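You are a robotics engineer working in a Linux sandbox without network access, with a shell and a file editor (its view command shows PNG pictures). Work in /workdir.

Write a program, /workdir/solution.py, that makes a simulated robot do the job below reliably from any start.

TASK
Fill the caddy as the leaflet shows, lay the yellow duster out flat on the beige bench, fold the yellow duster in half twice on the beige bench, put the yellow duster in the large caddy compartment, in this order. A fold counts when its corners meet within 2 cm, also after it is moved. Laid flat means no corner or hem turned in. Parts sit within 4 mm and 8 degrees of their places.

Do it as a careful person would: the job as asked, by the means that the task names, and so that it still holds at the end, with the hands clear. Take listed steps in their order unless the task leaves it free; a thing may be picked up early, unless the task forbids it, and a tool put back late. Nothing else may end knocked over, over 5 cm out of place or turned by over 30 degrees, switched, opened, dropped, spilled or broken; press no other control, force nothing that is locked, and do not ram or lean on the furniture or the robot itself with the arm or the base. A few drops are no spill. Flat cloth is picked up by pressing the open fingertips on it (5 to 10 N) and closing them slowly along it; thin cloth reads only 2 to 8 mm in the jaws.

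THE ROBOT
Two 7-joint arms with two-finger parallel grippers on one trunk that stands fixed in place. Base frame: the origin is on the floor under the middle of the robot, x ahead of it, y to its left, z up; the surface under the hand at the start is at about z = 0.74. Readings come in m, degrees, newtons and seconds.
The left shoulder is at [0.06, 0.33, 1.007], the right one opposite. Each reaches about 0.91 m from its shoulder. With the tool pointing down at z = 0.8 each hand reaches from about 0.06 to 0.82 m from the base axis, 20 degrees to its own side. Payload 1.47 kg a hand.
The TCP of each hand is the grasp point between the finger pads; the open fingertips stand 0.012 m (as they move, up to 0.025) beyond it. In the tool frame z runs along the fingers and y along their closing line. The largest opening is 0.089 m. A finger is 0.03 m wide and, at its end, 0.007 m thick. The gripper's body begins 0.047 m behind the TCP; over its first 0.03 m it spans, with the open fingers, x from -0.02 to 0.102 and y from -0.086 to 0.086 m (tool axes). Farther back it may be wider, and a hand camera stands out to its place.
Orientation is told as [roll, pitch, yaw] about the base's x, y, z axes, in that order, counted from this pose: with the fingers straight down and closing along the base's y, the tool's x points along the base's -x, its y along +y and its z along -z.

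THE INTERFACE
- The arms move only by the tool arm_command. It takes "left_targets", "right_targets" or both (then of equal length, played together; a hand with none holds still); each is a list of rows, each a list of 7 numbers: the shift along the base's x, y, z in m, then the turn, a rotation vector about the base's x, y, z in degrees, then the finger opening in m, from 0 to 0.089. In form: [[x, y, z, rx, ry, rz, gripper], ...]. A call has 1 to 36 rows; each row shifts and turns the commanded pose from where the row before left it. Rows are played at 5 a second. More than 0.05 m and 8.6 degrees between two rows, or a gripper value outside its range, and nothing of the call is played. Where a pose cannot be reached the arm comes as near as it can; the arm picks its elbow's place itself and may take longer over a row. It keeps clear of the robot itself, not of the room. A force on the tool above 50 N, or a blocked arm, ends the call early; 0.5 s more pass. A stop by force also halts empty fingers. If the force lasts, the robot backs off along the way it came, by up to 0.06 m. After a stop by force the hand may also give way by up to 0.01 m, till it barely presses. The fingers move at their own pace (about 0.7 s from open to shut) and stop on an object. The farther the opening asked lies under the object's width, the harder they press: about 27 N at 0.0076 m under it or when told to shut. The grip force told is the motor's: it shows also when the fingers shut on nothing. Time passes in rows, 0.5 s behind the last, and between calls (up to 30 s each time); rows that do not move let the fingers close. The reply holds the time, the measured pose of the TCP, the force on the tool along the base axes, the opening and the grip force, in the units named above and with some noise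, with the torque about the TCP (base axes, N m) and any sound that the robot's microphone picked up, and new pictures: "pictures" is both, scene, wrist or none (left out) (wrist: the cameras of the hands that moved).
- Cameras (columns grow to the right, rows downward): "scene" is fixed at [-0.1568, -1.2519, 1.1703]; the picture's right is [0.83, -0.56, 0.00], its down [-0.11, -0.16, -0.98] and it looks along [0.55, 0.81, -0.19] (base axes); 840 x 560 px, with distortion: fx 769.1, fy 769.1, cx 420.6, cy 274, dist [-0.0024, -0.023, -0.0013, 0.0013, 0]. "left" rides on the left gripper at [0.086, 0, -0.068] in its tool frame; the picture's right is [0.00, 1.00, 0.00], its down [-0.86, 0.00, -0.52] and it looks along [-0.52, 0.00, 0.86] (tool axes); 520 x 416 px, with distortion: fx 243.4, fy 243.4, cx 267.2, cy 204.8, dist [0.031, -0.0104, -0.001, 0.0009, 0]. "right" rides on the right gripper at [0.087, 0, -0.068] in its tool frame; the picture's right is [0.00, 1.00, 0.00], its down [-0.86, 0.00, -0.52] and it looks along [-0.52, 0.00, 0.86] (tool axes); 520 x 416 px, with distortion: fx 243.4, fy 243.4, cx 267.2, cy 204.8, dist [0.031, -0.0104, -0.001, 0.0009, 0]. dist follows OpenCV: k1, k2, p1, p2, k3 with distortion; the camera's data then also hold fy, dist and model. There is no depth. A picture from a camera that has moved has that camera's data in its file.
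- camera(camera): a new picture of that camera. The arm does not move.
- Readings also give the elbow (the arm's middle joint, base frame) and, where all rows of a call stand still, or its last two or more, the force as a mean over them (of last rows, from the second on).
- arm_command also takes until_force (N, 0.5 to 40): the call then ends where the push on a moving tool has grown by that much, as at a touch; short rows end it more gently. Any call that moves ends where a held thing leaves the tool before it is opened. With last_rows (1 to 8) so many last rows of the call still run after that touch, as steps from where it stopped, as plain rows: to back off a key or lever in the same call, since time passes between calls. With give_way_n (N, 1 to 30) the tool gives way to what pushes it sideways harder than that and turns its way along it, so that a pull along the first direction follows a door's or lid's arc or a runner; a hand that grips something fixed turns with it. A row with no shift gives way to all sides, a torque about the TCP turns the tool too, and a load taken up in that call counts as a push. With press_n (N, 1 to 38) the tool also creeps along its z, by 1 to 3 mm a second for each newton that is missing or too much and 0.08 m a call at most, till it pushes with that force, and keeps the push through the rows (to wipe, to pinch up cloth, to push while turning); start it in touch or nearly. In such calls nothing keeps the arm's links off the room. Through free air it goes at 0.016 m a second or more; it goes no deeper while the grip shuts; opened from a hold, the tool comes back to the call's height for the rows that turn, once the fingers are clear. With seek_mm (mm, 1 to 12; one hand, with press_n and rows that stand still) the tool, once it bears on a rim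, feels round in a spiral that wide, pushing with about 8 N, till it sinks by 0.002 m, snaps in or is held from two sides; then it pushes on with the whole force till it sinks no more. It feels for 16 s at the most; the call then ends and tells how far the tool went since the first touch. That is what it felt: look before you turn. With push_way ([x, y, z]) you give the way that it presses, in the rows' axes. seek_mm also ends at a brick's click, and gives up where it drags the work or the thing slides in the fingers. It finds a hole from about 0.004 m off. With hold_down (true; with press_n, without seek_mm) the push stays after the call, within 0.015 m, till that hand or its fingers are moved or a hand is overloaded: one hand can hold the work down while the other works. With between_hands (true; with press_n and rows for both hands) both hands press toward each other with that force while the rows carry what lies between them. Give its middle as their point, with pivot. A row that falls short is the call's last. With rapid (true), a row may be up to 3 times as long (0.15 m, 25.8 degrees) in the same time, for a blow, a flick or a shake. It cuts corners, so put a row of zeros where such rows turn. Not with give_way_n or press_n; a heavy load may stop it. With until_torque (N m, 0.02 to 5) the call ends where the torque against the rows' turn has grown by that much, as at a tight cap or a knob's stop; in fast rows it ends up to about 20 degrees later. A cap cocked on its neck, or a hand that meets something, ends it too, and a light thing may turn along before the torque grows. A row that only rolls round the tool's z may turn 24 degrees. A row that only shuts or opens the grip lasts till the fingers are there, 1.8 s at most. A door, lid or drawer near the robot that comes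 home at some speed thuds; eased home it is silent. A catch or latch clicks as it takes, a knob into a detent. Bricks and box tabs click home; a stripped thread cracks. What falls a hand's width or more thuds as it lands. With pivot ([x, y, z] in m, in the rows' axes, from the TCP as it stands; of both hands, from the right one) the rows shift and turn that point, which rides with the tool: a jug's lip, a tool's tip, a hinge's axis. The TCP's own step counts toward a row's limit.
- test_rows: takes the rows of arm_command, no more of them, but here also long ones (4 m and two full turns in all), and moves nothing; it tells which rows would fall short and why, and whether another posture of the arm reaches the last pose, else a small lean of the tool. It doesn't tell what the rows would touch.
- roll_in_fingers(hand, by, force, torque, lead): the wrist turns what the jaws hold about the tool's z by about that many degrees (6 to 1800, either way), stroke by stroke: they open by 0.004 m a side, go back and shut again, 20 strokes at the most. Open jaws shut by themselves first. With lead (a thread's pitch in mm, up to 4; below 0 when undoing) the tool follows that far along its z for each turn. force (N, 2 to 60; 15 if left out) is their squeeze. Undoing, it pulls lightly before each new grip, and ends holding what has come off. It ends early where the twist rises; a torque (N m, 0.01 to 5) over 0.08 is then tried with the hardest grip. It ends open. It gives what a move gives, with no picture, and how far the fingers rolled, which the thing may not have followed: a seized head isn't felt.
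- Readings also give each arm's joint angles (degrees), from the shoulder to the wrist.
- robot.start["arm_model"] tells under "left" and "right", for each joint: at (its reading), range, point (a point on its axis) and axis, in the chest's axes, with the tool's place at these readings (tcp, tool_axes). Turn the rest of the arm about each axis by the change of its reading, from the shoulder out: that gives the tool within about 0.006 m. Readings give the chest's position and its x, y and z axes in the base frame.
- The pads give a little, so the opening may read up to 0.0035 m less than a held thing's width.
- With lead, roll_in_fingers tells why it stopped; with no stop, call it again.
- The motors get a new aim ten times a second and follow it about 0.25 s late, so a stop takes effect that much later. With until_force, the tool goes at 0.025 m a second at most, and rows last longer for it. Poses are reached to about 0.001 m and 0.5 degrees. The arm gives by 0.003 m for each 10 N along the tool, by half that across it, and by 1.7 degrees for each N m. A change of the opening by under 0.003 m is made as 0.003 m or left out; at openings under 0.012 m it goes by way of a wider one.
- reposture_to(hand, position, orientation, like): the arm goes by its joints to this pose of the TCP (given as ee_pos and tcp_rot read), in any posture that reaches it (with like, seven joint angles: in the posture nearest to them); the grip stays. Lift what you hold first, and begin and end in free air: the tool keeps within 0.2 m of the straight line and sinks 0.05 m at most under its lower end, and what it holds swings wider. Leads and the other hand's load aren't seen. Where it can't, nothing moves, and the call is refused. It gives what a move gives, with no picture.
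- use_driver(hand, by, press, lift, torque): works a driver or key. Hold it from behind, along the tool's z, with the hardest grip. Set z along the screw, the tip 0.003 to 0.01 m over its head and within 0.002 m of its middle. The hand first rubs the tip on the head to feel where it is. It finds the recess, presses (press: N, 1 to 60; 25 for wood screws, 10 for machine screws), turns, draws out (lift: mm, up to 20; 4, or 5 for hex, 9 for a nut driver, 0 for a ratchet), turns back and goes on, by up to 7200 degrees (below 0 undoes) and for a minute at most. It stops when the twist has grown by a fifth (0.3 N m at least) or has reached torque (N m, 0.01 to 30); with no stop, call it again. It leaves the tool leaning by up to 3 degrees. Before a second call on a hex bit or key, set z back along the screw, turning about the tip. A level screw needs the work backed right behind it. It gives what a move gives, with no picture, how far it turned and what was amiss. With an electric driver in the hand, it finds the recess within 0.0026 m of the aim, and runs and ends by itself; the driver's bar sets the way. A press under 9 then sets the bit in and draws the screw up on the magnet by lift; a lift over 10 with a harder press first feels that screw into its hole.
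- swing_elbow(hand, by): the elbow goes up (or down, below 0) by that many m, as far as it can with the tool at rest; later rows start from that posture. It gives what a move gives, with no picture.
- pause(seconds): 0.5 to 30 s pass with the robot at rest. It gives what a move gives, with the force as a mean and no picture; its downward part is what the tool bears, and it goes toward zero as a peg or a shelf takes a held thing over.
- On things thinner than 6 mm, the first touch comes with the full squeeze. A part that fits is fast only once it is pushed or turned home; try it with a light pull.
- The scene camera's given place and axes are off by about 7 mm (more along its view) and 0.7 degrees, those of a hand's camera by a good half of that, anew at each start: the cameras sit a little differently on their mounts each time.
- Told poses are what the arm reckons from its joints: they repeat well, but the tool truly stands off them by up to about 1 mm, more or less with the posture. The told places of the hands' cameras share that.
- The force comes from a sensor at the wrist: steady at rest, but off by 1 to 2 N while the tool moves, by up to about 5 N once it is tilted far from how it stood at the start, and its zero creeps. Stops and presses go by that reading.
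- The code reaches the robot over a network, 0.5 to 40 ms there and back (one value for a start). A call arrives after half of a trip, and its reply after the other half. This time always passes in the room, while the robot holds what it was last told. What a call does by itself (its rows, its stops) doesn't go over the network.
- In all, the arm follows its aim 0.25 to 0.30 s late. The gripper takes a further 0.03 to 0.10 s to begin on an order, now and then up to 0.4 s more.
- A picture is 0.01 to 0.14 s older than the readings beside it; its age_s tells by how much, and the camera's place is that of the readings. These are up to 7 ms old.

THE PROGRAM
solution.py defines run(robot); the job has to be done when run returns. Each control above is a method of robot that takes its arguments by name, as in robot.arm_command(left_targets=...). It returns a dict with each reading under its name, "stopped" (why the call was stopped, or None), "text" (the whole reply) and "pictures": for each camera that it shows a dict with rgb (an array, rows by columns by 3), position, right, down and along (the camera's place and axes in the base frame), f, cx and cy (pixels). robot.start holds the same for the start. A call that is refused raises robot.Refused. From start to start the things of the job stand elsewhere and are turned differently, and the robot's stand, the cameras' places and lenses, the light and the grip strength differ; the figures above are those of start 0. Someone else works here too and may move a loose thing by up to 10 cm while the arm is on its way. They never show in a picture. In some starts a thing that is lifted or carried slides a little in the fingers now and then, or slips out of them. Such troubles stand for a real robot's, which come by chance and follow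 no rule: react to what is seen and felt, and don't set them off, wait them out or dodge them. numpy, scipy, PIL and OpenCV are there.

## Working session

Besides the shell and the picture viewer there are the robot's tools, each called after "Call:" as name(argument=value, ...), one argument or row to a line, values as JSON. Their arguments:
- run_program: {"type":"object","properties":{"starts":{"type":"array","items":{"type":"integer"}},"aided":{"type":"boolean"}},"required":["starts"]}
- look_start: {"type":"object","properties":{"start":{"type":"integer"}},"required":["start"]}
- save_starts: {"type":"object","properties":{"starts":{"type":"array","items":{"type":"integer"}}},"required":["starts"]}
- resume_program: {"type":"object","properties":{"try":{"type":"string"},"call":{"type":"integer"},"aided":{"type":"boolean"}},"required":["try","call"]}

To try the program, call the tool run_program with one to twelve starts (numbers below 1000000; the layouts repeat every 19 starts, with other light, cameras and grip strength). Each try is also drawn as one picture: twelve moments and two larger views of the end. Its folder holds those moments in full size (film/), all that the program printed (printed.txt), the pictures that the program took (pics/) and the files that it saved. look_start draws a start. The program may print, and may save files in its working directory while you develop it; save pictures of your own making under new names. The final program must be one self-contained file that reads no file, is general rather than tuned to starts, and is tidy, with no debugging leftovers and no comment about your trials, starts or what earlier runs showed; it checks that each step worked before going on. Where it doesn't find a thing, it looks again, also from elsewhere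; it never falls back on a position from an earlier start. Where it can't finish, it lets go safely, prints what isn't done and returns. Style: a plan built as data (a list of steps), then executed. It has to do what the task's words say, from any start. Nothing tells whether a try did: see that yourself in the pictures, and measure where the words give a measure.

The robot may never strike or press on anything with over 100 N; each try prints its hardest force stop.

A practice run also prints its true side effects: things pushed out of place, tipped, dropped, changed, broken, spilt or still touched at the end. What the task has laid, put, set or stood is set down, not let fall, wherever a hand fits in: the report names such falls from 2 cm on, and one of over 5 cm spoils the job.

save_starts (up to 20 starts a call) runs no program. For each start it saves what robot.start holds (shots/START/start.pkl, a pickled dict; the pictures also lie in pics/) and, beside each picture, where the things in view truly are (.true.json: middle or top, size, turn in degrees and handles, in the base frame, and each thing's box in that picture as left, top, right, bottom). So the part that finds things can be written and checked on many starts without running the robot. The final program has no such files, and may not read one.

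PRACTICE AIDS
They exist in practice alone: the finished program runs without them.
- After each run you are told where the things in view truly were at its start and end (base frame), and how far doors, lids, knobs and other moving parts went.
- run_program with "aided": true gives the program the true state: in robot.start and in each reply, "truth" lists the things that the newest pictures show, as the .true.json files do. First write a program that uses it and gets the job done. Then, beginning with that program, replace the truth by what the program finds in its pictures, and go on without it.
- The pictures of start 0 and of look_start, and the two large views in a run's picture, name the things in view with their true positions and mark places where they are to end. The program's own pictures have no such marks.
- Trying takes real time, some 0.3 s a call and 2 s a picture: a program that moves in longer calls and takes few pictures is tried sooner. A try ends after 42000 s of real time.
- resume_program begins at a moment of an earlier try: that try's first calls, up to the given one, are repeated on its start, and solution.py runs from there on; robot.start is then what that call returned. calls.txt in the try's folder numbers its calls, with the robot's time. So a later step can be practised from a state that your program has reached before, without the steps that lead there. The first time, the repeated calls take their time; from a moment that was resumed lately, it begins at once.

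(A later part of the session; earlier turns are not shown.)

```bash
cd /workdir && cat src/50_scene.py src/60_caddy.py
```

```text
# ---------------------------------------------------------------- keeping track of the kit

class Scene:
    """Where the caddy, the rack and the parts stand, as last seen by the left hand's camera."""

    def __init__(self, hands):
        self.hands = hands
        self.caddy = self.rack = None
        self.where = {}

    @property
    def edge(self):
        """The x of the bench's near edge."""
        return self.rack.x - RACK_FROM_EDGE

    def home(self, part):
        return self.caddy.then(part.home)

    def obstacles(self, skip=None):
        heights = np.arange(0, 0.27, 0.015)
        leaflet = self.rack.world([(0.27 + 0.7 * height, y, BENCH + height)
                                   for height in heights for y in np.arange(-0.24, 0.241, 0.015)])
        return np.concatenate([leaflet, self.rack.world(RACK_BODY), self.caddy.world(CADDY.body)]
                              + [pose.world(part.shape.body) for part, pose in self.where.items() if part is not skip])

    def uncovered(self, views, spot=None, skip=None):
        """The views without the loose parts that stand nearer to the camera than the spot."""
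        return [view.without([pose.world(part.shape.body) for part, pose in self.where.items()
                              if part in LOOSE and part is not skip and
                              (spot is None or norm((pose.centre - view.eye)[:2]) < norm((spot - view.eye)[:2]))])
                for view in views]

    def find_caddy(self, views, slack=None):
        views = self.uncovered(views)
        pose, support = fit_outline(CADDY, views, self.caddy, 14 if slack else 5, slack) if self.caddy else (None, 0)
        if support < 0.6:
            pose = search(CADDY, views, (0.6, 0.35), (0.3, 0.45))
            pose, support = fit_outline(CADDY, views, pose, 14, slack) if pose else (None, 0)
        if support < (0.6 if self.caddy else 0.2):
            return False
        before, self.caddy = self.caddy, pose
        for part, its_pose in self.where.items():
            if np.all(abs(before.local(its_pose.centre)[:2]) < CADDY_HALF):
                self.where[part] = pose.then(before.sees(its_pose))
        return True

    def find_rack(self, views):
        self.rack = search_rack(views, (self.caddy.x - 0.16, self.caddy.y), (0.2, 0.3))
        if self.rack:
            self.hands.wall = self.rack.y + 0.28
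            self.where.update((part, self.rack.then(place)) for part, place in zip(DIVIDERS, RACK_PLACES))
        return self.rack is not None

    def follow(self, part, views, reach=5):
        """Refines the part's pose if it is seen at about its last known place."""
        if part not in self.where:
            return False
        pose = self.where[part]
        pose, support = fit_outline(part.shape, self.uncovered(views, pose.centre, part), pose, reach)
        if support > 0.4:
            self.where[part] = pose
        return support > 0.4

    def find(self, part, views):
        """Searches the bench for a loose part."""
        if part is not PAD and PAD in self.where:
            views = [view.without([self.where[PAD].world(SPONGE.body)]) for view in views]
        pose = search(part.shape, views, (self.rack.x + 0.03, self.rack.y - 0.12), (0.2, 0.42))
        if pose is None:
            return False
        pose.lift = part.home.lift * np.all(abs(self.caddy.local(pose.centre)[:2]) < CADDY_HALF)
        pose, support = fit_outline(part.shape, views, pose, 5)
        if support > 0.4:
            self.where[part] = white_side_back(views, pose) if part is PAD else pose
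        return support > 0.4

    def look_around(self):
        """Yields pictures of the caddy and the rack from all sides that the arm can get to."""
        for x, y, z, wrist, pitch in ((-0.05, -0.22, 1.1, 80, 10), (-0.22, -0.15, 1.15, 60, 10), (0.03, 0, 1.05, 170, 10),
                                      (-0.18, 0, 1.2, 170, 31), (-0.05, 0.12, 1.08, 250, 10), (-0.22, 0.15, 1.15, 300, 10)):
            eye = at(self.caddy.centre + vec(x, y, 0), z)
            eye[1] = min(eye[1], self.hands.wall - 0.05)
            axes = tool(self.hands.arm[LEFT].outward(eye) + wrist, pitch)
            if self.hands.posture(LEFT, eye - axes @ CAMERA_IN_TOOL, axes) is not None:
                yield self.hands.look_from(LEFT, eye - axes @ CAMERA_IN_TOOL, axes)

    def survey(self):
        """Finds the caddy, the rack and the parts, and learns from the caddy how the camera sits on the hand."""
        views = []
        for x, y in ((0.46, 0.33), (0.5, 0.1), (0.56, 0.3)):
            views.append(self.hands.look_from(LEFT, vec(x, y, 1.15), tool(180, CAMERA_TILT)))
            if self.find_caddy(views):
                break
        else:
            raise Trouble("the caddy was not found")
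        for view in self.look_around():
            views.append(view)
            if len(views) >= 3 and not self.rack:
                self.find_caddy(views, slack=(0.004, 0.4))
                self.find_rack(views)
        self.find_caddy(views, slack=(0.003, 0.3))
        views = [view.blank([]) for view in views]
        if not self.find_rack(views):
            raise Trouble("the rack with the dividers was not found")
        for part in LOOSE:
            if not self.find(part, views):
                self.hunt(part)

    def hunt(self, part):
        """Looks for a part from all sides; the other loose ones are followed on the way."""
        self.hands.rise(LEFT)
        self.hands.grip([LEFT], OPEN)
        views = list(self.look_around())
        self.find_caddy(views)
        seen = {one: self.follow(one, views) or one in LOOSE and self.find(one, views) for one in (*LOOSE, part)}
        if not seen[part]:
            raise Trouble(f"the {part.name} was not found")

    def read_label(self, part):
        """Walks round a bottle until an edge of its label shows well."""
        views, out = [], self.hands.arm[LEFT].outward(self.where[part].centre)
        for wrist in (180, 90, 270, 30, 330, 135, 225):
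            view = self.hands.look_at(LEFT, at(self.where[part].centre, BENCH + 0.07), out + wrist, 40, 0.3)
            views += [view] if view else []
            if view and not self.follow(part, [view], 8):
                if self.find(part, [view]):
                    views = [view]
                else:
                    self.hunt(part)
                    views = []
            pose = self.where[part]
            pose.yaw, strength = label_yaw(part.shape, self.uncovered(views, pose.centre, part), pose)
            if strength > 0.5:
                return


# ---------------------------------------------------------------- filling the caddy

SLOT_SEARCH = [(0, 0, 0), (0.8, 0, 0), (-0.8, 0, 0), (0, 0.7, 0), (0, -0.7, 0), (1.6, 0, 0), (-1.6, 0, 0),
               *product((0.6, -0.6), (0.8, -0.8), (0.3, -0.3)), *product((0, 1.3, -1.3), (1.5, -1.5), (0,))]


class Packer:
    """Moves the kit's parts with the left hand."""

    def __init__(self, hands, scene):
        self.hands = hands
        self.scene = scene

    def fit(self, part):
        """Brings the part to its place in the caddy and checks it there."""
        for _ in range(5):
            if part.shape.round:
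                self.scene.read_label(part)
            turns = (0, 180) if part in DIVIDERS else (0,)
            if self.move(part, [self.scene.home(part).then(Pose(0, 0, yaw)) for yaw in turns]):
                if self.sits_right(part):
                    return
        raise Trouble(f"the {part.name} is not in its place")

    def move(self, part, goals):
        choice = choose_grip(self.hands, part, self.scene.where[part], goals, self.scene.obstacles(part))
        if choice is None:
            raise Trouble(f"the {part.name} cannot be reached")
        grip, goal, lift = choice
        log('PLAN',part.name,self.scene.where[part],goal,lift,grip.point,yaw_and_lean(grip.axes))
        if not self.take(part, grip, lift):
            return False
        self.hands.travel(LEFT, *grip.on(goal, lift))
        self.check_hold(part)
        return self.put(part, grip, self.scene.caddy.sees(goal), lift)

    def take(self, part, grip, lift):
        hands, scene = self.hands, self.scene
        planned = scene.where[part]
        hands.rise(LEFT)
        hands.travel(LEFT, *grip.on(planned, lift if part in DIVIDERS else 0.11))
        for up in (None, 0.05):
            if up:
                hands.go(LEFT, Aim(*grip.on(scene.where[part], up)))
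            hands.wait([LEFT], 1)
            ok = scene.follow(part, [hands.look(LEFT)])
            log('FOLLOW',part.name,ok,scene.where[part],terr(part,scene.where[part]))
            if not ok or norm(scene.where[part].centre - planned.centre) > 0.006:
                scene.hunt(part)
                return False
        pose = scene.where[part]
        hands.grip([LEFT], part.approach, 4)
        if part in DIVIDERS and room_for(part, grip, pose, scene.caddy.world(CADDY.body)) < 0.003:
            self.lower(grip, pose, [(0.023, 0.002)], 3.0)
            for opening in (0.024, 0.034, part.approach):
                hands.grip([LEFT], opening)
        if self.lower(grip, pose, [(0.0, 0.004)], 3.0) > 0.004:
            hands.rise(LEFT)
            return False
        hands.grip([LEFT], part.shut, 4)
        hands.shift(LEFT, UP * 0.03, step=0.01)
        hands.go(LEFT, Aim(*grip.on(pose, lift)))
        self.check_hold(part)
        return True

    def check_hold(self, part):
        if not (0.0015 < self.hands.width(LEFT) < part.width + 0.003 and self.hands.squeeze(LEFT) > 1.2):
            log('LOST',part.name,self.hands.place(LEFT),self.hands.width(LEFT),self.hands.squeeze(LEFT))
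            self.hands.rise(LEFT); self.hands.grip([LEFT],OPEN); list(self.scene.look_around())
            raise Trouble('lost '+part.name)

    def sight_caddy(self, part, grip):
        """Looks for the caddy past the part in the hand."""
        hands, scene = self.hands, self.scene
        hands.wait([LEFT], 1)
        view, axes = hands.look(LEFT), hands.axes(LEFT)
        top = grip.holding(UP * part.shape.top, hands.place(LEFT), axes)
        held = Pose(top[0], top[1], bearing((axes @ grip.axes.T)[:, 0]), top[2] - part.shape.top)
        before = scene.caddy
        ok = scene.find_caddy([view.without([grip.holding(part.shape.body, hands.place(LEFT), axes)])])
        log('HOVER',part.name,ok,before.sees(scene.caddy),'TRUE',tslide(part,held))

    def lower(self, grip, pose, stages, force):
        """Lowers the tool through the stages (height, step a row) until it touches; tells its height over the pose."""
        place, axes = grip.on(pose)
        heights = [self.hands.aim[LEFT].place[2] - place[2]]
        self.hands.go(LEFT, Aim(place + UP * heights[0], axes))
        for height, step in stages:
            heights += list(np.linspace(heights[-1], height, max(math.ceil((heights[-1] - height) / step), 0) + 1)[1:])
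        self.hands.go(LEFT, *[Aim(place + UP * height) for height in heights], until_force=force)
        return self.hands.place(LEFT)[2] - place[2]

    def slot_in(self, part, grip, inside):
        """Feels for the slot: first lengthwise past the caddy's rim, then sideways between the ribs."""
        hands, goal = self.hands, self.scene.caddy.then(inside)
        ribs = 0.043 if part is LONG else 0.021
        if part is not LONG:
            off_wall = self.scene.caddy.then(replace(inside, y=inside.y + 0.002))
            self.lower(grip, off_wall, [(0.04, 0.003), (0.034, 0.005)], 2.0)
        for across, along, yaw in SLOT_SEARCH:
            aim = goal.then(Pose(across / 1000, along / 1000, yaw))
            height = self.lower(grip, aim, [(ribs + 0.007, 0.002), (ribs - 0.004, 0.0008)], 2.0)
            through = not hands.reading["stopped"]
            if through:
                height = self.lower(grip, aim, [(0.01, 0.003), (-0.005, 0.0015)], 4.0)
            e=goal.local(grip.holding(UP*0.765,hands.place(LEFT),hands.axes(LEFT)))
            log('DOWN',part.name,across,along,yaw,through,round(height,4),np.round(e[:2]*1000,1),hands.reading['left_torque'])
            self.check_hold(part)
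            if height < ribs - 0.004:
                return True
            hands.shift(LEFT, UP * (0.007 if part is LONG else 0.004))
        return False

    def put(self, part, grip, inside, lift):
        hands, scene = self.hands, self.scene
        scene.where.pop(part, None)
        hands.go(LEFT, Aim(*grip.on(scene.caddy.then(inside), min(lift, 0.1))))
        self.sight_caddy(part, grip)
        goal = scene.caddy.then(inside)
        hands.go(LEFT, Aim(*grip.on(goal, 0.068)))
        self.check_hold(part)
        if part in LOOSE:
            log('DOWN',part.name,round(self.lower(grip, goal, [(0.016, 0.005), (-0.005, 0.0015)], 2.0),4))
        elif not self.slot_in(part, grip, inside):
            hands.look(LEFT)
            raise Trouble('blocked')
        self.check_hold(part)
        hands.grip([LEFT], part.width + (0.005 if part is PAD else 0.01))
        hands.shift(LEFT, UP * 0.04, step=0.02)
        hands.go(LEFT, Aim(*grip.on(goal, lift), OPEN))
        scene.where[part] = goal
        return True

    def sits_right(self, part):
        hands, scene = self.hands, self.scene
        views = [hands.look(LEFT), hands.look_at(LEFT, at(scene.where[part].centre, BENCH + 0.06), 60, 35, 0.32)]
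        a = scene.find_caddy(views)
        b = scene.follow(part, views, 8)
        pose = scene.where[part]
        if part.shape.round:
            pose.yaw, strength = label_yaw(part.shape, scene.uncovered(views, pose.centre, part), pose)
            log('label',strength)
        miss = scene.home(part).sees(pose)
        log('SITS',part.name,a,b,miss,'true',terr(part,tpose('caddy').then(part.home)))
        return True
```

```bash
cd /workdir && for f in dev/arm.py dev/wrap.py dev/e.py dev/f.py dev/r.py tools/b.sh tools/s.sh tools/lib.py; do echo "=== $f"; cat $f; done; ls tools
```

```text
=== dev/arm.py
ARM={'left': {'at': [-51.69, -17.98, 24.89, 131.12, 8.28, 65.56, 148.75], 'range': [[-175.0, 175.0], [-116.0, 118.0], [-175.0, 175.0], [-3.0, 181.0], [-175.0, 175.0], [-95.0, 178.0], [-175.0, 175.0]], 'point': [[0.06, 0.33, 0.0], [0.06, 0.33, 0.0], [0.0039, 0.259, 0.2787], [0.0494, 0.2809, 0.2934], [0.3486, 0.4498, 0.2212], [0.3486, 0.4498, 0.2212], [0.4135, 0.4892, 0.1242]], 'axis': [[0.0, 0.0, -1.0], [-0.7847, 0.6199, 0.0], [0.1914, 0.2422, -0.9512], [-0.4636, 0.8765, 0.1299], [-0.7776, -0.4727, 0.4145], [-0.5199, 0.8542, -0.0011], [0.0002, 0.0014, 1.0]], 'slides': [False, False, False, False, False, False, False], 'tcp': [0.4135, 0.489, -0.0256], 'tool_axes': [[-1.0, -0.0013, 0.0002], [-0.0013, 1.0, -0.0014], [-0.0002, -0.0014, -1.0]]}, 'right': {'at': [44.65, 4.56, 4.8, 95.99, -0.4, 79.43, -130.53], 'range': [[-175.0, 175.0], [-116.0, 118.0], [-175.0, 175.0], [-3.0, 181.0], [-175.0, 175.0], [-95.0, 178.0], [-175.0, 175.0]], 'point': [[0.06, -0.33, 0.0], [0.06, -0.33, 0.0], [0.0766, -0.3136, 0.2921], [0.1106, -0.2738, 0.2879], [0.3389, -0.0074, 0.3015], [0.3389, -0.0074, 0.3015], [0.3883, 0.0505, 0.2045]], 'axis': [[0.0, 0.0, 1.0], [-0.7027, 0.7115, 0.0], [0.0566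, 0.0559, 0.9968], [-0.7596, 0.6504, 0.0067], [0.6385, 0.7476, -0.1829], [-0.7604, 0.6494, -0.0002], [0.0005, 0.0003, -1.0]], 'slides': [False, False, False, False, False, False, False], 'tcp': [0.3884, 0.0505, 0.0547], 'tool_axes': [[-1.0, -0.0006, -0.0005], [-0.0006, 1.0, 0.0003], [0.0005, 0.0003, -1.0]]}}
=== dev/wrap.py

import pickle as _pk, time as _tm, sys as _sys, traceback as _tb
np.set_printoptions(precision=4,suppress=True,linewidth=200)
_log=open('log.txt','w')
def log(*a): _log.write(' '.join(str(x) for x in a)+'\n'); _log.flush()
_print=print
def print(*a): _print(*a); log('PRINT',*a)
TRUTH={}
Pose.__repr__=lambda p:f"({p.x*1000:.1f},{p.y*1000:.1f},{wrap(p.yaw):.2f}"+(f",z{p.lift*1000:.0f})" if abs(p.lift)>1e-4 else ")")
def tpose(n): t=TRUTH.get(n); return Pose(*t['centre'][:2],t['yaw']+90) if t else Pose(0,0,0)
def terr(part,pose):
    """true pose seen from the given one"""
    ns={'long divider':['long divider'],'sponge':['pink sponge'],'cream cleaner':['cream cleaner bottle'],'glass spray':['glass spray bottle']}.get(part.name,['short divider0','short divider1'])
    return min((replace(pose,lift=0).sees(tpose(n)) for n in ns),key=lambda p:norm(p.centre))
def tnames(part): return {'long divider':['long divider'],'sponge':['pink sponge'],'cream cleaner':['cream cleaner bottle'],'glass spray':['glass spray bottle']}.get(part.name,['short divider0','short divider1'])
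def tslide(part,held):
    ts=[TRUTH[n] for n in tnames(part) if n in TRUTH]
    if not ts: return ''
    t=max(ts,key=lambda t:t['centre'][2]); d=held.sees(Pose(*t['centre'][:2],t['yaw']+90))
    return f"{replace(d,lift=0)} dz{(t['centre'][2]+t['size'][2]/2-held.lift-part.shape.top)*1000:.0f} tilt{t.get('tilt')}"
class _Rec:
    def __init__(s,r): s._r=r; s.start={"arm_model":ARM,**r.start}; s.Refused=r.Refused; s.n=0; s.last={}; s.t0=_tm.time(); s.clock=0; s.note(r.start)
    def note(s,r):
        k=0
        for t in r.get('truth') or []:
            n=t['name']
            if n=='short divider': n+=str(k); k+=1
            TRUTH[n]=t
    def __getattr__(s,name):
        f=getattr(s._r,name)
        def call(**kw):
            r=f(**kw); s.n+=1; s.note(r); s.clock=r.get('clock',s.clock)
            fr=_sys._getframe(1); names=[]
            while fr and len(names)<3:
                n=fr.f_code.co_name
                if n not in ('play','move','go','look','shift','<module>','<lambda>','run','_run','<listcomp>','<genexpr>') and fr.f_code.co_filename==call.__code__.co_filename: names.append(n)
                fr=fr.f_back
            tag='<'.join(names)
            if name=='camera':
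                p=r['pictures'][kw['camera']]
                _pk.dump({'tag':tag,'cam':kw['camera'],'truth':r.get('truth'),'reading':{k:v for k,v in getattr(s,'last',{}).items() if k not in('pictures','text')},'pic':dict(p)},open(f'v_{s.n:04d}.pkl','wb'))
                log(f'  #{s.n} camera {kw["camera"]} {tag}')
            elif name=='test_rows': log(f'  #{s.n} test {tag}',[str(v)[:110] for k,v in r.items() if 'short' in k])
            else:
                s.last=r
                hs=[h for h in HANDS if h+'_targets' in kw or kw.get('hand')==h] or HANDS
                ex=[l[:150] for l in r['text'].split('\n') if not l.startswith(('clock','left_','right_','chest')) and 'joints allow' not in l]
                log(f'  #{s.n} {s.clock:.0f}s/{_tm.time()-s.t0:.0f} {tag}',*[f"{h[0]}:{np.array(r[h+'_ee_pos'])} {np.array(r[h+'_tcp_rot'])} F{np.array(r[h+'_wrist_force'])} T{np.array(r[h+'_torque'])} w{r[h+'_grip_width']} j{np.round(r[h+'_joint angles']).astype(int).tolist()}".replace('  ',' ') for h in hs],*ex)
            return r
        return call
_run=run
def run(robot):
    try: _run(_Rec(robot))
    except Exception as e: log(_tb.format_exc()); print("CRASH",repr(e))
def tcloth():
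    t=TRUTH.get('yellow duster')
    if not t: return ''
    C=np.array(t['own_corners']); g=[round(norm(C[i]-C[j])*1000) for i,j in ((0,1),(1,2),(2,3),(3,0),(0,2),(1,3))]
    return f"open {t['lies_open']} top {t['top_z']} gaps {g} at {np.round(C.mean(0)[:2],3)} z {[int(z*1000-741) for z in C[:,2]]}"
def tnear(p):
    t=TRUTH.get('yellow duster')
    if not t: return ''
    d=np.linalg.norm((np.array(t['own_corners'])-p)[:,:2],axis=1); return f"c{d.argmin()}:{d.min()*1000:.0f}"
Pinch.__repr__=lambda p:f"({p.point[0]:.3f},{p.point[1]:.3f},{wrap(p.yaw):.0f})"
def peek(H,tag,cam='scene'):
    H.robot.camera(camera=cam); t=TRUTH.get('yellow duster')
    if t: C=np.array(t['own_corners']); log('PEEK',tag,tcloth().split(' at ')[0],np.round((C-vec(*C.mean(0)[:2],0.741))*1000).astype(int).tolist())
=== dev/e.py
def run(robot):
    H=Hands(robot); S=Scene(H); F=Folder(H,S)
    H.park(RIGHT)
    S.survey(); log('MOUNT',H.mount[LEFT].tolist())
    S.where={p:q for p,q in S.where.items() if q.y>S.caddy.y-0.2}
    log('SPOT',F.work_spot())
    try:
        F.spread(); peek(H,'flat'); F.halve(); F.quarter()
    except Trouble as e: print('TROUBLE',e); return
=== dev/f.py
def tsheet():
    return np.array(TRUTH['yellow duster']['own_corners'])
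def tscene(robot,caddy,rack):
    H=Hands(robot); S=Scene(H); F=Folder(H,S); S.caddy=caddy; S.rack=rack; H.wall=rack.y+0.28
    return H,S,F
=== dev/r.py
OFF=0.014
def run(robot):
    H,S,F=tscene(robot,Pose(0.513,0.381,-1),Pose(0.3615,0.36,0)); F.unmoved=lambda h:True
    H.mount[LEFT]=np.array([0.002025103916752511, 0.002622548583538325, -0.013512399350091775, -0.4238639570304915, -0.35576925451605, -0.1976685354181379])
    for q in LOOSE: S.where[q]=S.home(q)
    peek(H,"start"); F.centre=at(TRUTH["yellow duster"]["centre"],BENCH); F.see(); F.stow()
=== tools/b.sh
#!/bin/bash
# b.sh [experiment file] : development build
cd /workdir; cat src/*.py $1 dev/arm.py dev/wrap.py > solution.py; python -m py_compile solution.py && rm -rf __pycache__
=== tools/s.sh
#!/bin/bash
# s.sh RUN pattern : filtered logs
for f in /workdir/runs/$1_*/log.txt; do echo "== $(basename $(dirname $f))"; grep -E "$2" $f | sed 's/j\[[^]]*\]//' | cut -c1-${3:-170}; done
=== tools/lib.py
import glob,sys,pickle,json
for _f in sorted(glob.glob('/workdir/src/*.py')): exec(compile(open(_f).read(),_f,'exec'))
sys.path.insert(0,'/workdir/tools')
from montage import montage
from views import load
from layouts import things as layout
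np.set_printoptions(precision=4,suppress=True,linewidth=180)
def u8(rgb,gain=1.0): return np.clip(np.asarray(rgb)[...,::-1]*gain,0,255).astype(np.uint8).copy()
def show(ims,cols=3,scale=1.0,labs=None): montage(ims,cols,'/workdir/viz/m.png',scale,labs or [str(i) for i in range(len(ims))])
def mk(r,m):
    h=r['cam']; rd=r['reading']; ro,pi,ya=rd[h+'_tcp_rot']
    return View(r['pic'],m,[f@tool(ya,pi,ro).T+np.array(rd[h+'_ee_pos']) for f in finger_parts(rd[h+'_grip_width'])])
def err(p,t): return f"({(p.x-t['centre'][0])*1000:.1f},{(p.y-t['centre'][1])*1000:.1f},{wrap(p.yaw-t['yaw']-90):.1f})" if p else None
def tp(t): return Pose(*t['centre'][:2],t['yaw']+90)
def history(run,names=None):
    """prints the changes of the true poses over a run"""
    last={}
    for n,r in load(run).items():
        k=0
        for t in r['truth'] or []:
            nm=t['name']
            if nm=='short divider': nm+=str(k); k+=1
            if 'centre' not in t or nm in('yellow duster',) or (names and nm not in names): continue
            v=(t['centre'],t.get('yaw'),t.get('tilt'))
            if last.get(nm)!=v: print(n,r['tag'][:24],nm,*v)
            last[nm]=v
b.sh
both.py
cloth.py
hand.py
jaws.py
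last.sh
layouts.py
lib.py
lines.py
montage.py
peeks.py
q.py
s.sh
shots.py
views.py
```

View /workdir/start0/pics/000_scene.png

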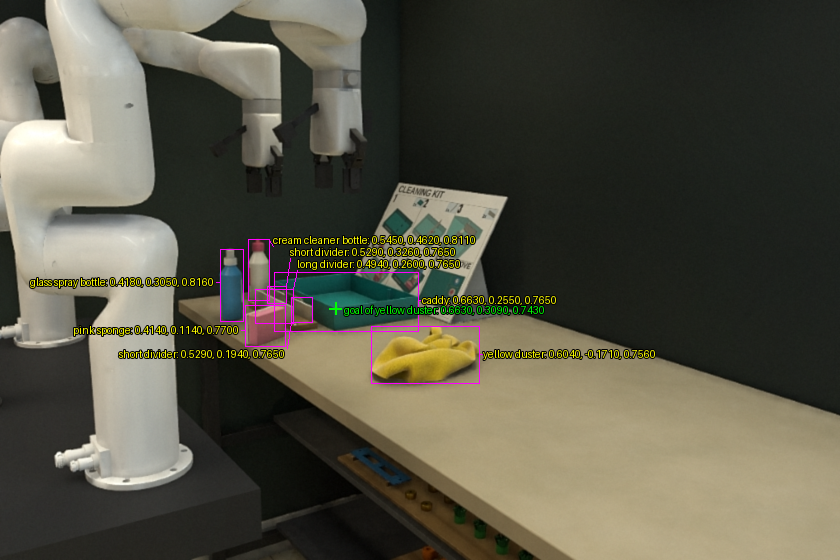

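```bash
cd /workdir && for f in /tmp/c5.py /tmp/c7.py /tmp/c8.py tools/lines.py tools/q.py tools/layouts.py tools/views.py tools/peeks.py; do echo "=== $f"; cat $f; done; cp -r src src_ctx7; ls runs | tail -30
```

```text
=== /tmp/c5.py
exec(open('/workdir/tools/lib.py').read())
import time
out=[]
def log(*a): out.append(a)
tnear=lambda p:''
Pinch.__repr__=lambda p:f"({p.point[0]:.3f},{p.point[1]:.3f},{wrap(p.yaw):.0f})"
class Stop(Exception): pass
def stop(*a,**k): raise Stop
class R: pass
def rect(c,hx,hy):
    r=Sheet.__new__(Sheet); r.corners=np.array([c+vec(a*hx,b*hy,0) for a,b in((1,-1),(1,1),(-1,1),(-1,-1))]); return r
for s in range(19):
    d=pickle.load(open(f'shots/{s}/start.pkl','rb')); T=layout(s)
    r=R(); r.start=d; H=Hands(r); S=Scene(H); F=Folder(H,S)
    S.caddy=tp(T['caddy']); S.rack=tp(T['long divider']).then(Pose(0.0175,0,0)); H.wall=S.rack.y+0.28
    for q in LOOSE: S.where[q]=S.home(q)
    t0=time.time(); c=F.work_spot(); F.sheet=rect(c,.15,.15); F.hover=stop; L=[s,round(S.edge,2),np.round([S.caddy.x,S.caddy.y,S.caddy.yaw],2),c[:2]]
    try:
        p,paths,c2=next(F.ways_to_halve()); L+=[out[-1][1:4]]
        h,y=F.station(0.3,HANDS); L+=[h[0],round(y,2)]
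        try: F.slide(Pose(*c2[:2],90),Pose(S.edge+0.125,y,0))
        except Stop: L+=[out[-1][1][0],round(out[-1][4])]
        h2,y2=F.station(0.145,[LEFT]); L+=[round(y2,2)]
        try: F.slide(Pose(S.edge+0.2,y,180),Pose(S.edge+0.05,y2,0))
        except Stop: L+=[out[-1][1][0],round(out[-1][4])]
        A=F.stowing(0.025,0.145); L+=[[round(norm(yaw_and_lean(a.axes)[1])) for a in A]]
        ob=S.obstacles(); L+=[round(1000*min(gripper_gaps(a.place,a.axes,0.021,ob).min() for a in A))]
    except (Trouble,StopIteration) as e: L+=[repr(e)]
    print(*L,round(time.time()-t0,1))
=== /tmp/c7.py
__name__='x'
exec(open('/workdir/tools/lines.py').read())
for run in ['052_start%d'%k for k in (0,1,5,8,13,17)]+['046_start%d'%k for k in (3,5,6)]+['054_start17','055_start17','056_start17']:
    L=[]
    for g,views,t in sees(run):
        if t['lies_open']<0.3 or 0.49<t['lies_open']<0.54 or t['lies_open']>0.97:
            sh=Sheet(views,at(t['centre'],BENCH)); a=sh.ruffled(views); G=gaps(t)
            L.append(f"{t['lies_open']}:g{G[-1] if t['lies_open']<0.3 else G[1]}:{a*1e6:.0f}/{sh.dbg.max():.2f}")
    print(run,*L)
=== /tmp/c8.py
__name__='x'
exec(open('/workdir/tools/lines.py').read())
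rows=[]
for run in ['052_start%d'%k for k in (0,1,5,8,13,17)]+['046_start%d'%k for k in (0,3,5,6)]:
    for g,views,t in sees(run):
        if t['lies_open']>0.97:
            sh=Sheet(views,at(t['centre'],BENCH)); C=np.array(t['own_corners'])
            shares=[sh.yellow_in(v) for v in views]
            for k,c in enumerate(sh.corners):
                z=C[np.argmin(np.linalg.norm((C-c)[:,:2],axis=1)),2]*1000-741
                e=int(np.argmin(np.linalg.norm(sh.outline-c,axis=1)))
                near=np.linalg.norm(sh.points-c,axis=2)<0.03
                spread=np.nan_to_num(np.fmax.reduce(shares)-np.fmin.reduce(shares))
                rows.append((round(z),round(sh.curls[k]*1000,1),round((sh.curls[k]-np.nanmedian(sh.raised))*1000,1),round((sh.raised[sh.stretch(e-5,e+5)].mean()-np.nanmedian(sh.raised))*1000,1),int((spread[near]>0.5).sum()),round(sh.blunt[k]*1000,1)))
rows.sort()
R=np.array(rows); z0=R[R[:,0]<=2]
print(len(z0),np.percentile(z0,[50,90,100],axis=0))
print(*[r for r in rows if r[0]>2],sep='\n')
=== tools/lines.py
exec(open('/workdir/tools/lib.py').read())
import re
def sees(run):
    d=load(run); log=open(f'runs/{run}/log.txt').read(); m=re.search(r'MOUNT (.*)',log)
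    if not m: m=re.search(r'MOUNT (.*)',open('runs/052_start17/log.txt').read())
    mount=np.array(eval(m.group(1))); rs=[r for r in d.values() if r['tag'].startswith('look_from<see') ]
    out=[]
    for k in range(0,len(rs)-3,4):
        g=rs[k:k+4]; t=[t for t in g[0]['truth'] if t['name']=='yellow duster']
        if t: out.append((g,[mk(r,mount) for r in g],t[0]))
    return out
def gaps(t):
    C=np.array(t['own_corners']); return sorted(round(norm(C[i]-C[j])*1000) for i,j in ((0,1),(1,2),(2,3),(3,0),(0,2),(1,3)))
if __name__=='__main__':
    ims=[];labs=[]
    for a in sys.argv[1:]:
        run,ks=a.split(':'); S=sees(run)
        for k in eval('['+ks+']'):
            g,views,t=S[k]; sh=Sheet(views,at(t['centre'],BENCH)); P=grid(sh.centre,(0.1,0.1),0.001,BENCH+0.006)
            for v in views:
                L=np.log(v.sample(v.smooth[...,:2].mean(2),v.project(P))+1).astype(np.float32)
                c=L-np.median(L[70:130,70:130]); ims.append(cv2.cvtColor(np.clip(128+c*500,0,255).astype(np.uint8),cv2.COLOR_GRAY2BGR)); labs.append(f"{run[:3]}_{run[9:]} {gaps(t)[-1]}")
    show(ims,8,1.1,labs)
=== tools/q.py
# q.py RUN k0 k1 : hand and cropped scene pictures
exec(open('/workdir/tools/lib.py').read())
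ims=[]
for a in sys.argv[1:]:
    run,idx=a.split(':'); d=load(run); ns=list(d)
    for k in eval('['+idx+']'):
        r=d[ns[k]]; im=u8(r['pic']['rgb'],1.1)
        if r['cam']=='scene':
            t=[t for t in r['truth'] if t['name']=='yellow duster'][0]
            v=View(r['pic'],np.zeros(6),[]); cx,cy=v.project(np.array(t['centre'])).astype(int); cy=min(max(cy,80),480); cx=min(max(cx,100),740); im=cv2.resize(im[cy-80:cy+80,cx-100:cx+100],(520,416),interpolation=cv2.INTER_CUBIC)
        ims.append(im)
show(ims,min(len(ims),5),0.7)
=== tools/layouts.py
import json,glob,numpy as np
def things(s):
    T={}
    for c in ('scene','left','right'):
        j=json.load(open(f'/workdir/shots/{s}/pics/000_{c}.true.json'))
        k=0
        for t in j['things']:
            n=t['name']
            key=n
            if n=='short divider':
                p=t.get('centre',t.get('top'))
                key=n+'%.2f'%p[1]
            T[key]=t
    return T
if __name__=='__main__':
    for s in range(19):
        T=things(s)
        print(s,' | '.join(f"{n[:9]} {t.get('centre',t.get('top'))[0]:.3f},{t.get('centre',t.get('top'))[1]:.3f},{t.get('yaw','')}" for n,t in sorted(T.items())))
=== tools/views.py
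import sys,glob,pickle,cv2,os,numpy as np
sys.path.insert(0,'/workdir/tools')
from montage import montage
def load(run):
    """run like '016_start4' -> dict call -> record with picture"""
    d={}
    for f in sorted(glob.glob(f'/workdir/runs/{run}/v_*.pkl')):
        r=pickle.load(open(f,'rb')); n=int(f[-8:-4]); r['n']=n
        g=sorted(glob.glob(f'/workdir/runs/{run}/pics/*.png'))[3+len(d):]
        if 'rgb' not in r['pic']: r['pic']['rgb']=cv2.imread(g[0])[:,:,::-1].copy()
        d[n]=r
    return d
if __name__=='__main__':
    cols=int(sys.argv[1]); sc=float(sys.argv[2]); ims=[];labs=[]
    for a in sys.argv[3:]:
        run,*idx=a.split(':'); d=load(run)
        for n in (eval('['+idx[0]+']') if idx else d):
            if n not in d: continue
            i=d[n]['pic']['rgb'][:,:,::-1].copy()
            if d[n]['cam']=='scene': i=cv2.resize(i,(624,416),interpolation=cv2.INTER_AREA)[:,52:572]
            ims.append(i); labs.append(f"{run.split('start')[1]}#{n} {d[n]['tag'][:28]}")
    montage(ims,cols,'/workdir/viz/m.png',sc,labs)
=== tools/peeks.py
# peeks.py cols RUN[:k,k] ... : crops of the scene pictures round the duster
exec(open('/workdir/tools/lib.py').read())
ims=[];labs=[]
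for run in sys.argv[2:]:
    run,*idx=run.split(':')
    rs=[r for r in load(run).values() if r['cam']=='scene']
    for k,r in enumerate(rs):
        if idx and k not in eval('['+idx[0]+']'): continue
        p=r['pic']; t=[t for t in r['truth'] or [] if t['name']=='yellow duster']
        if not t: continue
        v=View(p,np.zeros(6),[]); c=np.mean(t[0]['own_corners'],0); c[2]=(c[2]+t[0]['top_z'])/2
        cx,cy=v.project(c); im=p['rgb'][:,:,::-1]
        x0,y0=min(max(int(cx)-120,0),600),min(max(int(cy)-85,0),410)
        ims.append(cv2.resize(im[y0:y0+150,x0:x0+240],None,fx=2.2,fy=2.2,interpolation=cv2.INTER_CUBIC)); labs.append(f"{run.split('start')[1]}#{r['n']} k{k}")
montage(ims,int(sys.argv[1]),'/workdir/viz/m.png',1.0,labs)
036_start1
037_start1
038_start1
039_start1
040_start1
041_start1
042_start1
043_start1
044_start1
045_start1
046_start0
046_start3
046_start5
046_start6
047_start1
048_start1
049_start1
050_start0
051_start1
052_start0
052_start1
052_start13
052_start17
052_start5
052_start8
053_start17
054_start17
055_start17
056_start17
057_start17
```

```bash
cd /workdir && time python /tmp/c7.py; python /tmp/c8.py; tools/s.sh 052 'SEE|HALVE|QUARTER|STOW' 150 | head -70
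```

```text
052_start0 0.99:g298:0/0.03 0.99:g304:0/0.03 0.53:g6:0/0.03 0.53:g6:0/0.03 0.27:g134:1055/0.15
052_start1 0.99:g304:0/0.03 0.51:g5:0/0.03 0.53:g6:0/0.03 0.26:g109:2377/0.21
052_start5 1.0:g304:0/0.03 0.52:g8:0/0.03 0.51:g7:0/0.04 0.27:g105:2029/0.21
052_start8 1.0:g299:0/0.03 1.0:g301:0/0.04 1.0:g302:0/0.03 0.51:g4:0/0.03 0.52:g4:0/0.03 0.52:g4:0/0.03 0.51:g4:0/0.03 0.27:g120:1960/0.19
052_start13 1.0:g296:0/0.04 1.0:g301:0/0.04 0.99:g304:0/0.04 0.52:g41:0/0.04 0.52:g40:0/0.05 0.26:g41:2227/0.18
052_start17 0.99:g304:0/0.03 1.0:g306:0/0.03 0.52:g6:0/0.03 0.52:g6:0/0.03 0.27:g131:2335/0.35
046_start3 1.0:g301:0/0.03 0.5:g5:0/0.04 0.52:g5:0/0.03 0.27:g9:0/0.05 0.27:g10:0/0.04
046_start5 1.0:g298:0/0.04 0.5:g2:0/0.04 0.51:g2:0/0.04 0.26:g21:124/0.08 0.27:g23:329/0.24
046_start6 1.0:g302:0/0.03 0.52:g10:0/0.03 0.52:g9:0/0.03 0.27:g10:0/0.04 0.25:g11:15/0.05
054_start17 0.52:g6:0/0.03 0.26:g18:0/0.04
055_start17 0.52:g6:0/0.03 0.27:g16:0/0.04
056_start17 0.52:g6:0/0.03 0.27:g11:13/0.05 0.26:g9:0/0.04
55 [[ 0.    1.7   0.    0.    0.    3.2 ]
 [ 0.6   2.46  0.6   0.5   0.    5.1 ]
 [ 2.    3.2   1.3   1.2  29.   20.9 ]]
(5, np.float32(2.0), np.float32(0.6), np.float32(0.8), 0, np.float64(3.0))
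(5, np.float32(2.5), np.float32(1.0), np.float32(1.2), 0, np.float64(3.3))
(6, np.float32(3.4), np.float32(1.7), np.float32(2.0), 74, np.float64(1.8))
(6, np.float32(3.5), np.float32(1.6), np.float32(1.5), 34, np.float64(1.6))
(8, np.float32(3.4), np.float32(1.6), np.float32(1.6), 96, np.float64(4.2))
(8, np.float32(4.3), np.float32(2.2), np.float32(2.4), 143, np.float64(2.0))
(8, np.float32(4.9), np.float32(3.2), np.float32(3.6), 146, np.float64(5.5))
(9, np.float32(4.6), np.float32(2.6), np.float32(3.1), 220, np.float64(6.6))
(9, np.float32(6.9), np.float32(5.2), np.float32(5.6), 344, np.float64(3.1))
(10, np.float32(4.0), np.float32(2.2), np.float32(2.4), 184, np.float64(4.4))
(11, np.float32(3.8), np.float32(2.7), np.float32(2.2), 157, np.float64(1.8))
(11, np.float32(4.7), np.float32(2.7), np.float32(3.6), 132, np.float64(1.5))
(11, np.float32(5.1), np.float32(3.2), np.float32(3.6), 187, np.float64(3.4))
(16, np.float32(4.8), np.float32(2.3), np.float32(3.1), 214, np.float64(5.7))
(16, np.float32(9.3), np.float32(7.3), np.float32(7.2), 507, np.float64(6.7))
(20, np.float32(5.4), np.float32(3.5), np.float32(4.3), 235, np.float64(8.2))
(24, np.float32(9.2), np.float32(7.2), np.float32(6.9), 388, np.float64(15.2))
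== 052_start0
SEE 0.317 True 0.0345 [271. 228. 146. 120.] [17.  9.  7.  3.] [23. 69. 38. 24.] open 0.33 top 0.788 gaps [97, 228, 173, 57, 198, 150] at [ 0.618 -0.13
SEE 0.747 True 0.0237 [254. 243. 239. 308.] [1. 6. 7. 1.] [ 8.  5. 30. 15.] open 0.74 top 0.774 gaps [302, 193, 269, 205, 344, 351] at [ 0.624 -0.186]
SEE 1.028 True 0.0036 [306. 307. 301. 299.] [2. 2. 2. 3.] [4. 4. 4. 4.] open 0.99 top 0.749 gaps [305, 307, 297, 298, 429, 424] at [ 0.577 -0.158] z [
SEE 1.037 True 0.0031 [304. 306. 306. 303.] [1. 2. 2. 3.] [3. 3. 3. 3.] open 0.99 top 0.746 gaps [305, 305, 301, 304, 431, 428] at [ 0.553 -0.134] z [
HALVE 0 0 (0, 0) {'left': (0.552,-0.001,-89), 'right': (0.555,-0.267,91)} {'left': (0.624,-0.027,-90), 'right': (0.624,-0.293,90)}
SEE 0.52 True 0.0036 [150. 308. 153. 304.] [2. 2. 2. 2.] [2. 3. 3. 4.] open 0.53 top 0.749 gaps [305, 6, 299, 5, 302, 302] at [ 0.484 -0.16 ] z [0, 0,
SEE 0.518 True 0.0047 [308. 152. 304. 150.] [4. 3. 3. 5.] [5. 3. 4. 3.] open 0.53 top 0.749 gaps [305, 6, 300, 5, 303, 302] at [ 0.506 -0.025] z [0, -
SEE 0.258 True 0.0031 [150. 153. 152. 151.] [6. 2. 3. 4.] [2. 3. 2. 3.] open 0.27 top 0.765 gaps [132, 134, 4, 5, 6, 130] at [ 0.633 -0.047] z [0, 5, 
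QUARTER (153.5,-0.6,-0.05) 0.1509 0.3057
== 052_start1
SEE 0.378 True 0.0419 [256.  70. 233. 222.] [ 2. 14. 15.  5.] [11.  4. 32. 47.] open 0.4 top 0.792 gaps [93, 254, 233, 155, 254, 236] at [ 0.474 -0.05
SEE 0.938 True 0.0071 [309. 257. 297. 301.] [2. 4. 2. 1.] [4. 4. 9. 9.] open 0.91 top 0.759 gaps [300, 303, 262, 288, 421, 394] at [ 0.516 -0.086] z [
SEE 1.039 True 0.0037 [306. 303. 308. 303.] [2. 2. 2. 1.] [4. 2. 3. 5.] open 0.99 top 0.746 gaps [304, 305, 302, 305, 433, 426] at [ 0.509 -0.1  ] z [
HALVE 0 0 (0, 0) {'left': (0.511,0.034,-90), 'right': (0.508,-0.231,90)} {'left': (0.476,0.032,-90), 'right': (0.476,-0.232,90)}
SEE 0.525 True 0.003 [153. 307. 153. 306.] [1. 1. 2. 2.] [3. 3. 4. 4.] open 0.51 top 0.746 gaps [304, 4, 301, 5, 306, 299] at [ 0.336 -0.102] z [0, 0,
SEE 0.526 True 0.0033 [307. 152. 309. 153.] [5. 2. 2. 5.] [3. 3. 4. 3.] open 0.53 top 0.746 gaps [305, 5, 302, 6, 308, 299] at [0.356 0.094] z [0, 0, 
SEE 0.255 True 0.0041 [147. 151. 152. 154.] [10.  3.  3. 13.] [3. 2. 5. 5.] open 0.26 top 0.766 gaps [106, 109, 19, 6, 14, 103] at [0.492 0.072] z [0,
QUARTER (157.7,2.0,-1.36) 0.1494 0.308
== 052_start13
SEE 0.358 True 0.025 [109. 216. 199. 226.] [11. 16.  3.  5.] [25. 23. 20. 18.] open 0.39 top 0.799 gaps [110, 243, 170, 115, 220, 210] at [0.473 0.07 
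SEE 1.02 True 0.0057 [299. 302. 304. 304.] [2. 5. 9. 1.] [5. 6. 7. 4.] open 1.0 top 0.757 gaps [303, 296, 293, 302, 426, 418] at [ 0.54  -0.004] z [0,
SEE 1.031 True 0.0049 [300. 305. 308. 302.] [1. 5. 7. 2.] [3. 5. 3. 3.] open 1.0 top 0.75 gaps [301, 298, 301, 306, 428, 425] at [0.573 0.018] z [0, 0
SEE 1.039 True 0.0037 [305. 303. 308. 304.] [2. 2. 2. 1.] [5. 2. 3. 3.] open 0.99 top 0.746 gaps [304, 305, 301, 307, 430, 431] at [0.508 0.   ] z [0,
HALVE 0 0 (0, 0) {'left': (0.508,0.133,-90), 'right': (0.508,-0.133,90)} {'left': (0.524,0.133,-90), 'right': (0.524,-0.133,90)}
SEE 0.523 True 0.0033 [151. 309. 154. 304.] [1. 1. 1. 1.] [5. 4. 3. 4.] open 0.52 top 0.747 gaps [303, 39, 300, 41, 305, 304] at [0.402 0.001] z [0, 0
SEE 0.52 True 0.0061 [307. 153. 305. 151.] [3. 2. 2. 5.] [4. 3. 4. 8.] open 0.52 top 0.747 gaps [304, 39, 300, 40, 306, 304] at [0.407 0.074] z [0, -2
SEE 0.253 True 0.0087 [146. 146. 154. 157.] [8. 8. 5. 9.] [4. 9. 9. 6.] open 0.26 top 0.768 gaps [38, 30, 22, 41, 35, 31] at [0.559 0.097] z [0, 27, 1
QUARTER (174.1,1.9,4.91) 0.1501 0.306
== 052_start17
SEE 0.385 True 0.0307 [196. 115. 231. 218.] [ 7. 16. 10.  2.] [13. 25. 39. 26.] open 0.41 top 0.791 gaps [84, 215, 156, 160, 186, 237] at [ 0.42  -0.0
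SEE 0.888 True 0.0119 [308. 302. 306. 222.] [1. 2. 2. 2.] [ 2. 15. 12.  3.] open 0.87 top 0.762 gaps [219, 302, 295, 306, 404, 389] at [ 0.502 -0.179]
SEE 1.039 True 0.0036 [305. 304. 306. 304.] [2. 3. 2. 1.] [3. 1. 3. 5.] open 0.99 top 0.749 gaps [304, 306, 302, 307, 434, 428] at [ 0.509 -0.164] z [
SEE 1.044 True 0.0043 [306. 307. 305. 304.] [2. 2. 2. 1.] [3. 1. 4. 5.] open 1.0 top 0.747 gaps [307, 307, 301, 306, 434, 429] at [ 0.516 -0.17 ] z [0
HALVE 0 0.04 (0, 0) {'left': (0.514,-0.035,-89), 'right': (0.517,-0.303,91)} {'left': (0.515,-0.026,-90), 'right': (0.515,-0.294,90)}
SEE 0.526 True 0.0027 [153. 310. 152. 306.] [1. 1. 1. 1.] [2. 3. 2. 4.] open 0.52 top 0.748 gaps [304, 3, 301, 6, 306, 299] at [ 0.375 -0.163] z [0, 0
SEE 0.526 True 0.0036 [309. 153. 307. 152.] [4. 2. 2. 4.] [2. 3. 4. 3.] open 0.52 top 0.747 gaps [306, 2, 301, 6, 307, 300] at [0.356 0.053] z [0, -2,
SEE 0.262 True 0.0035 [150. 153. 154. 153.] [4. 1. 2. 5.] [3. 3. 3. 4.] open 0.27 top 0.764 gaps [130, 131, 8, 5, 4, 128] at [0.488 0.027] z [0, 4, 2,
QUARTER (154.5,-0.9,-0.04) 0.1522 0.3079
== 052_start5
SEE 0.385 True 0.0267 [128. 241. 190. 219.] [6. 6. 2. 7.] [14. 26. 17. 20.] open 0.4 top 0.792 gaps [105, 248, 190, 113, 235, 203] at [0.668 0.01 ] z 
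SEE 0.385 True 0.0272 [135. 253. 198. 196.] [6. 5. 4. 6.] [15. 32. 19. 16.] open 0.39 top 0.794 gaps [117, 252, 211, 103, 247, 205] at [0.671 0.001] z
SEE 0.738 True 0.0235 [252. 219. 312. 257.] [ 1. 13.  4.  2.] [ 7. 18. 26.  3.] open 0.71 top 0.769 gaps [228, 237, 177, 236, 296, 324] at [ 0.661 -0.
SEE 0.69 True 0.0198 [283. 248. 195. 283.] [1. 1. 2. 1.] [18. 17. 17. 24.] open 0.68 top 0.767 gaps [230, 275, 290, 125, 286, 335] at [ 0.644 -0.034] 
SEE 0.952 True 0.0067 [303. 306. 258. 306.] [1. 3. 3. 1.] [3. 6. 8. 4.] open 0.93 top 0.761 gaps [303, 302, 292, 227, 426, 364] at [0.656 0.006] z [0,
SEE 1.036 True 0.0027 [302. 306. 306. 304.] [2. 1. 0. 1.] [3. 2. 2. 3.] open 1.0 top 0.751 gaps [305, 304, 298, 307, 430, 428] at [ 0.631 -0.027] z [0
HALVE 0 0 (0, 0) {'left': (0.625,0.105,-87), 'right': (0.637,-0.162,93)} {'left': (0.674,0.113,-90), 'right': (0.674,-0.153,90)}
SEE 0.523 True 0.0027 [151. 310. 153. 305.] [1. 1. 2. 1.] [3. 3. 3. 3.] open 0.52 top 0.753 gaps [304, 4, 298, 8, 304, 298] at [ 0.533 -0.018] z [0, 2
SEE 0.525 True 0.0035 [309. 152. 308. 151.] [3. 1. 2. 3.] [3. 4. 3. 4.] open 0.51 top 0.752 gaps [305, 3, 299, 7, 305, 299] at [0.558 0.056] z [0, 2, 
SEE 0.263 True 0.0035 [151. 153. 154. 155.] [4. 2. 2. 3.] [2. 2. 4. 4.] open 0.27 top 0.764 gaps [103, 105, 7, 7, 5, 104] at [0.695 0.037] z [0, 6, 5,
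QUARTER (156.1,-0.5,0.13) 0.1525 0.3084
== 052_start8
SEE 0.305 True 0.0299 [199. 126. 244. 140.] [2. 3. 4. 6.] [29. 13. 14. 47.] open 0.32 top 0.792 gaps [102, 239, 204, 42, 221, 140] at [0.705 0.022] z 
SEE 0.853 True 0.0056 [304. 235. 306. 266.] [2. 2. 3. 3.] [4. 2. 6. 3.] open 0.84 top 0.768 gaps [236, 304, 203, 291, 390, 345] at [ 0.632 -0.029] z [
SEE 1.028 True 0.0066 [301. 300. 307. 304.] [6. 2. 2. 1.] [8. 3. 3. 2.] open 1.0 top 0.761 gaps [306, 299, 301, 299, 431, 420] at [ 0.63  -0.019] z [0
SEE 1.03 True 0.0044 [301. 299. 308. 306.] [5. 3. 3. 3.] [6. 4. 4. 2.] open 1.0 top 0.757 gaps [305, 299, 301, 304, 430, 425] at [ 0.58  -0.068] z [0,
SEE 1.031 True 0.0034 [302. 302. 306. 305.] [2. 2. 2. 1.] [3. 4. 3. 3.] open 1.0 top 0.749 gaps [307, 302, 307, 299, 429, 430] at [ 0.629 -0.021] z [0
HALVE 0 0 (0, 0) {'left': (0.626,0.110,-90), 'right': (0.625,-0.155,90)} {'left': (0.673,0.113,-90), 'right': (0.673,-0.153,90)}
SEE 0.517 True 0.0028 [151. 307. 153. 301.] [1. 5. 4. 2.] [3. 3. 2. 3.] open 0.51 top 0.748 gaps [4, 299, 3, 300, 299, 300] at [ 0.532 -0.016] z [0, 3
SEE 0.516 True 0.0036 [308. 153. 299. 151.] [5. 3. 3. 6.] [4. 2. 4. 3.] open 0.52 top 0.747 gaps [4, 299, 4, 299, 299, 300] at [0.55  0.058] z [0, 3, 
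SEE 0.515 True 0.0033 [308. 152. 299. 151.] [5. 4. 4. 6.] [3. 2. 3. 3.] open 0.52 top 0.747 gaps [4, 298, 3, 299, 298, 299] at [0.552 0.059] z [0, 3, 
SEE 0.517 True 0.0026 [307. 152. 302. 151.] [5. 3. 3. 4.] [3. 2. 3. 2.] open 0.51 top 0.747 gaps [4, 299, 2, 300, 299, 300] at [0.556 0.057] z [0, 3, 
SEE 0.257 True 0.0034 [150. 150. 153. 152.] [3. 3. 3. 3.] [3. 1. 4. 3.] open 0.27 top 0.77 gaps [3, 2, 118, 118, 3, 120] at [0.685 0.038] z [0, 2, 3, 
QUARTER (151.7,-0.0,0.14) 0.1514 0.3047
real	0m24.554s
user	0m23.881s
sys	0m1.982s
```

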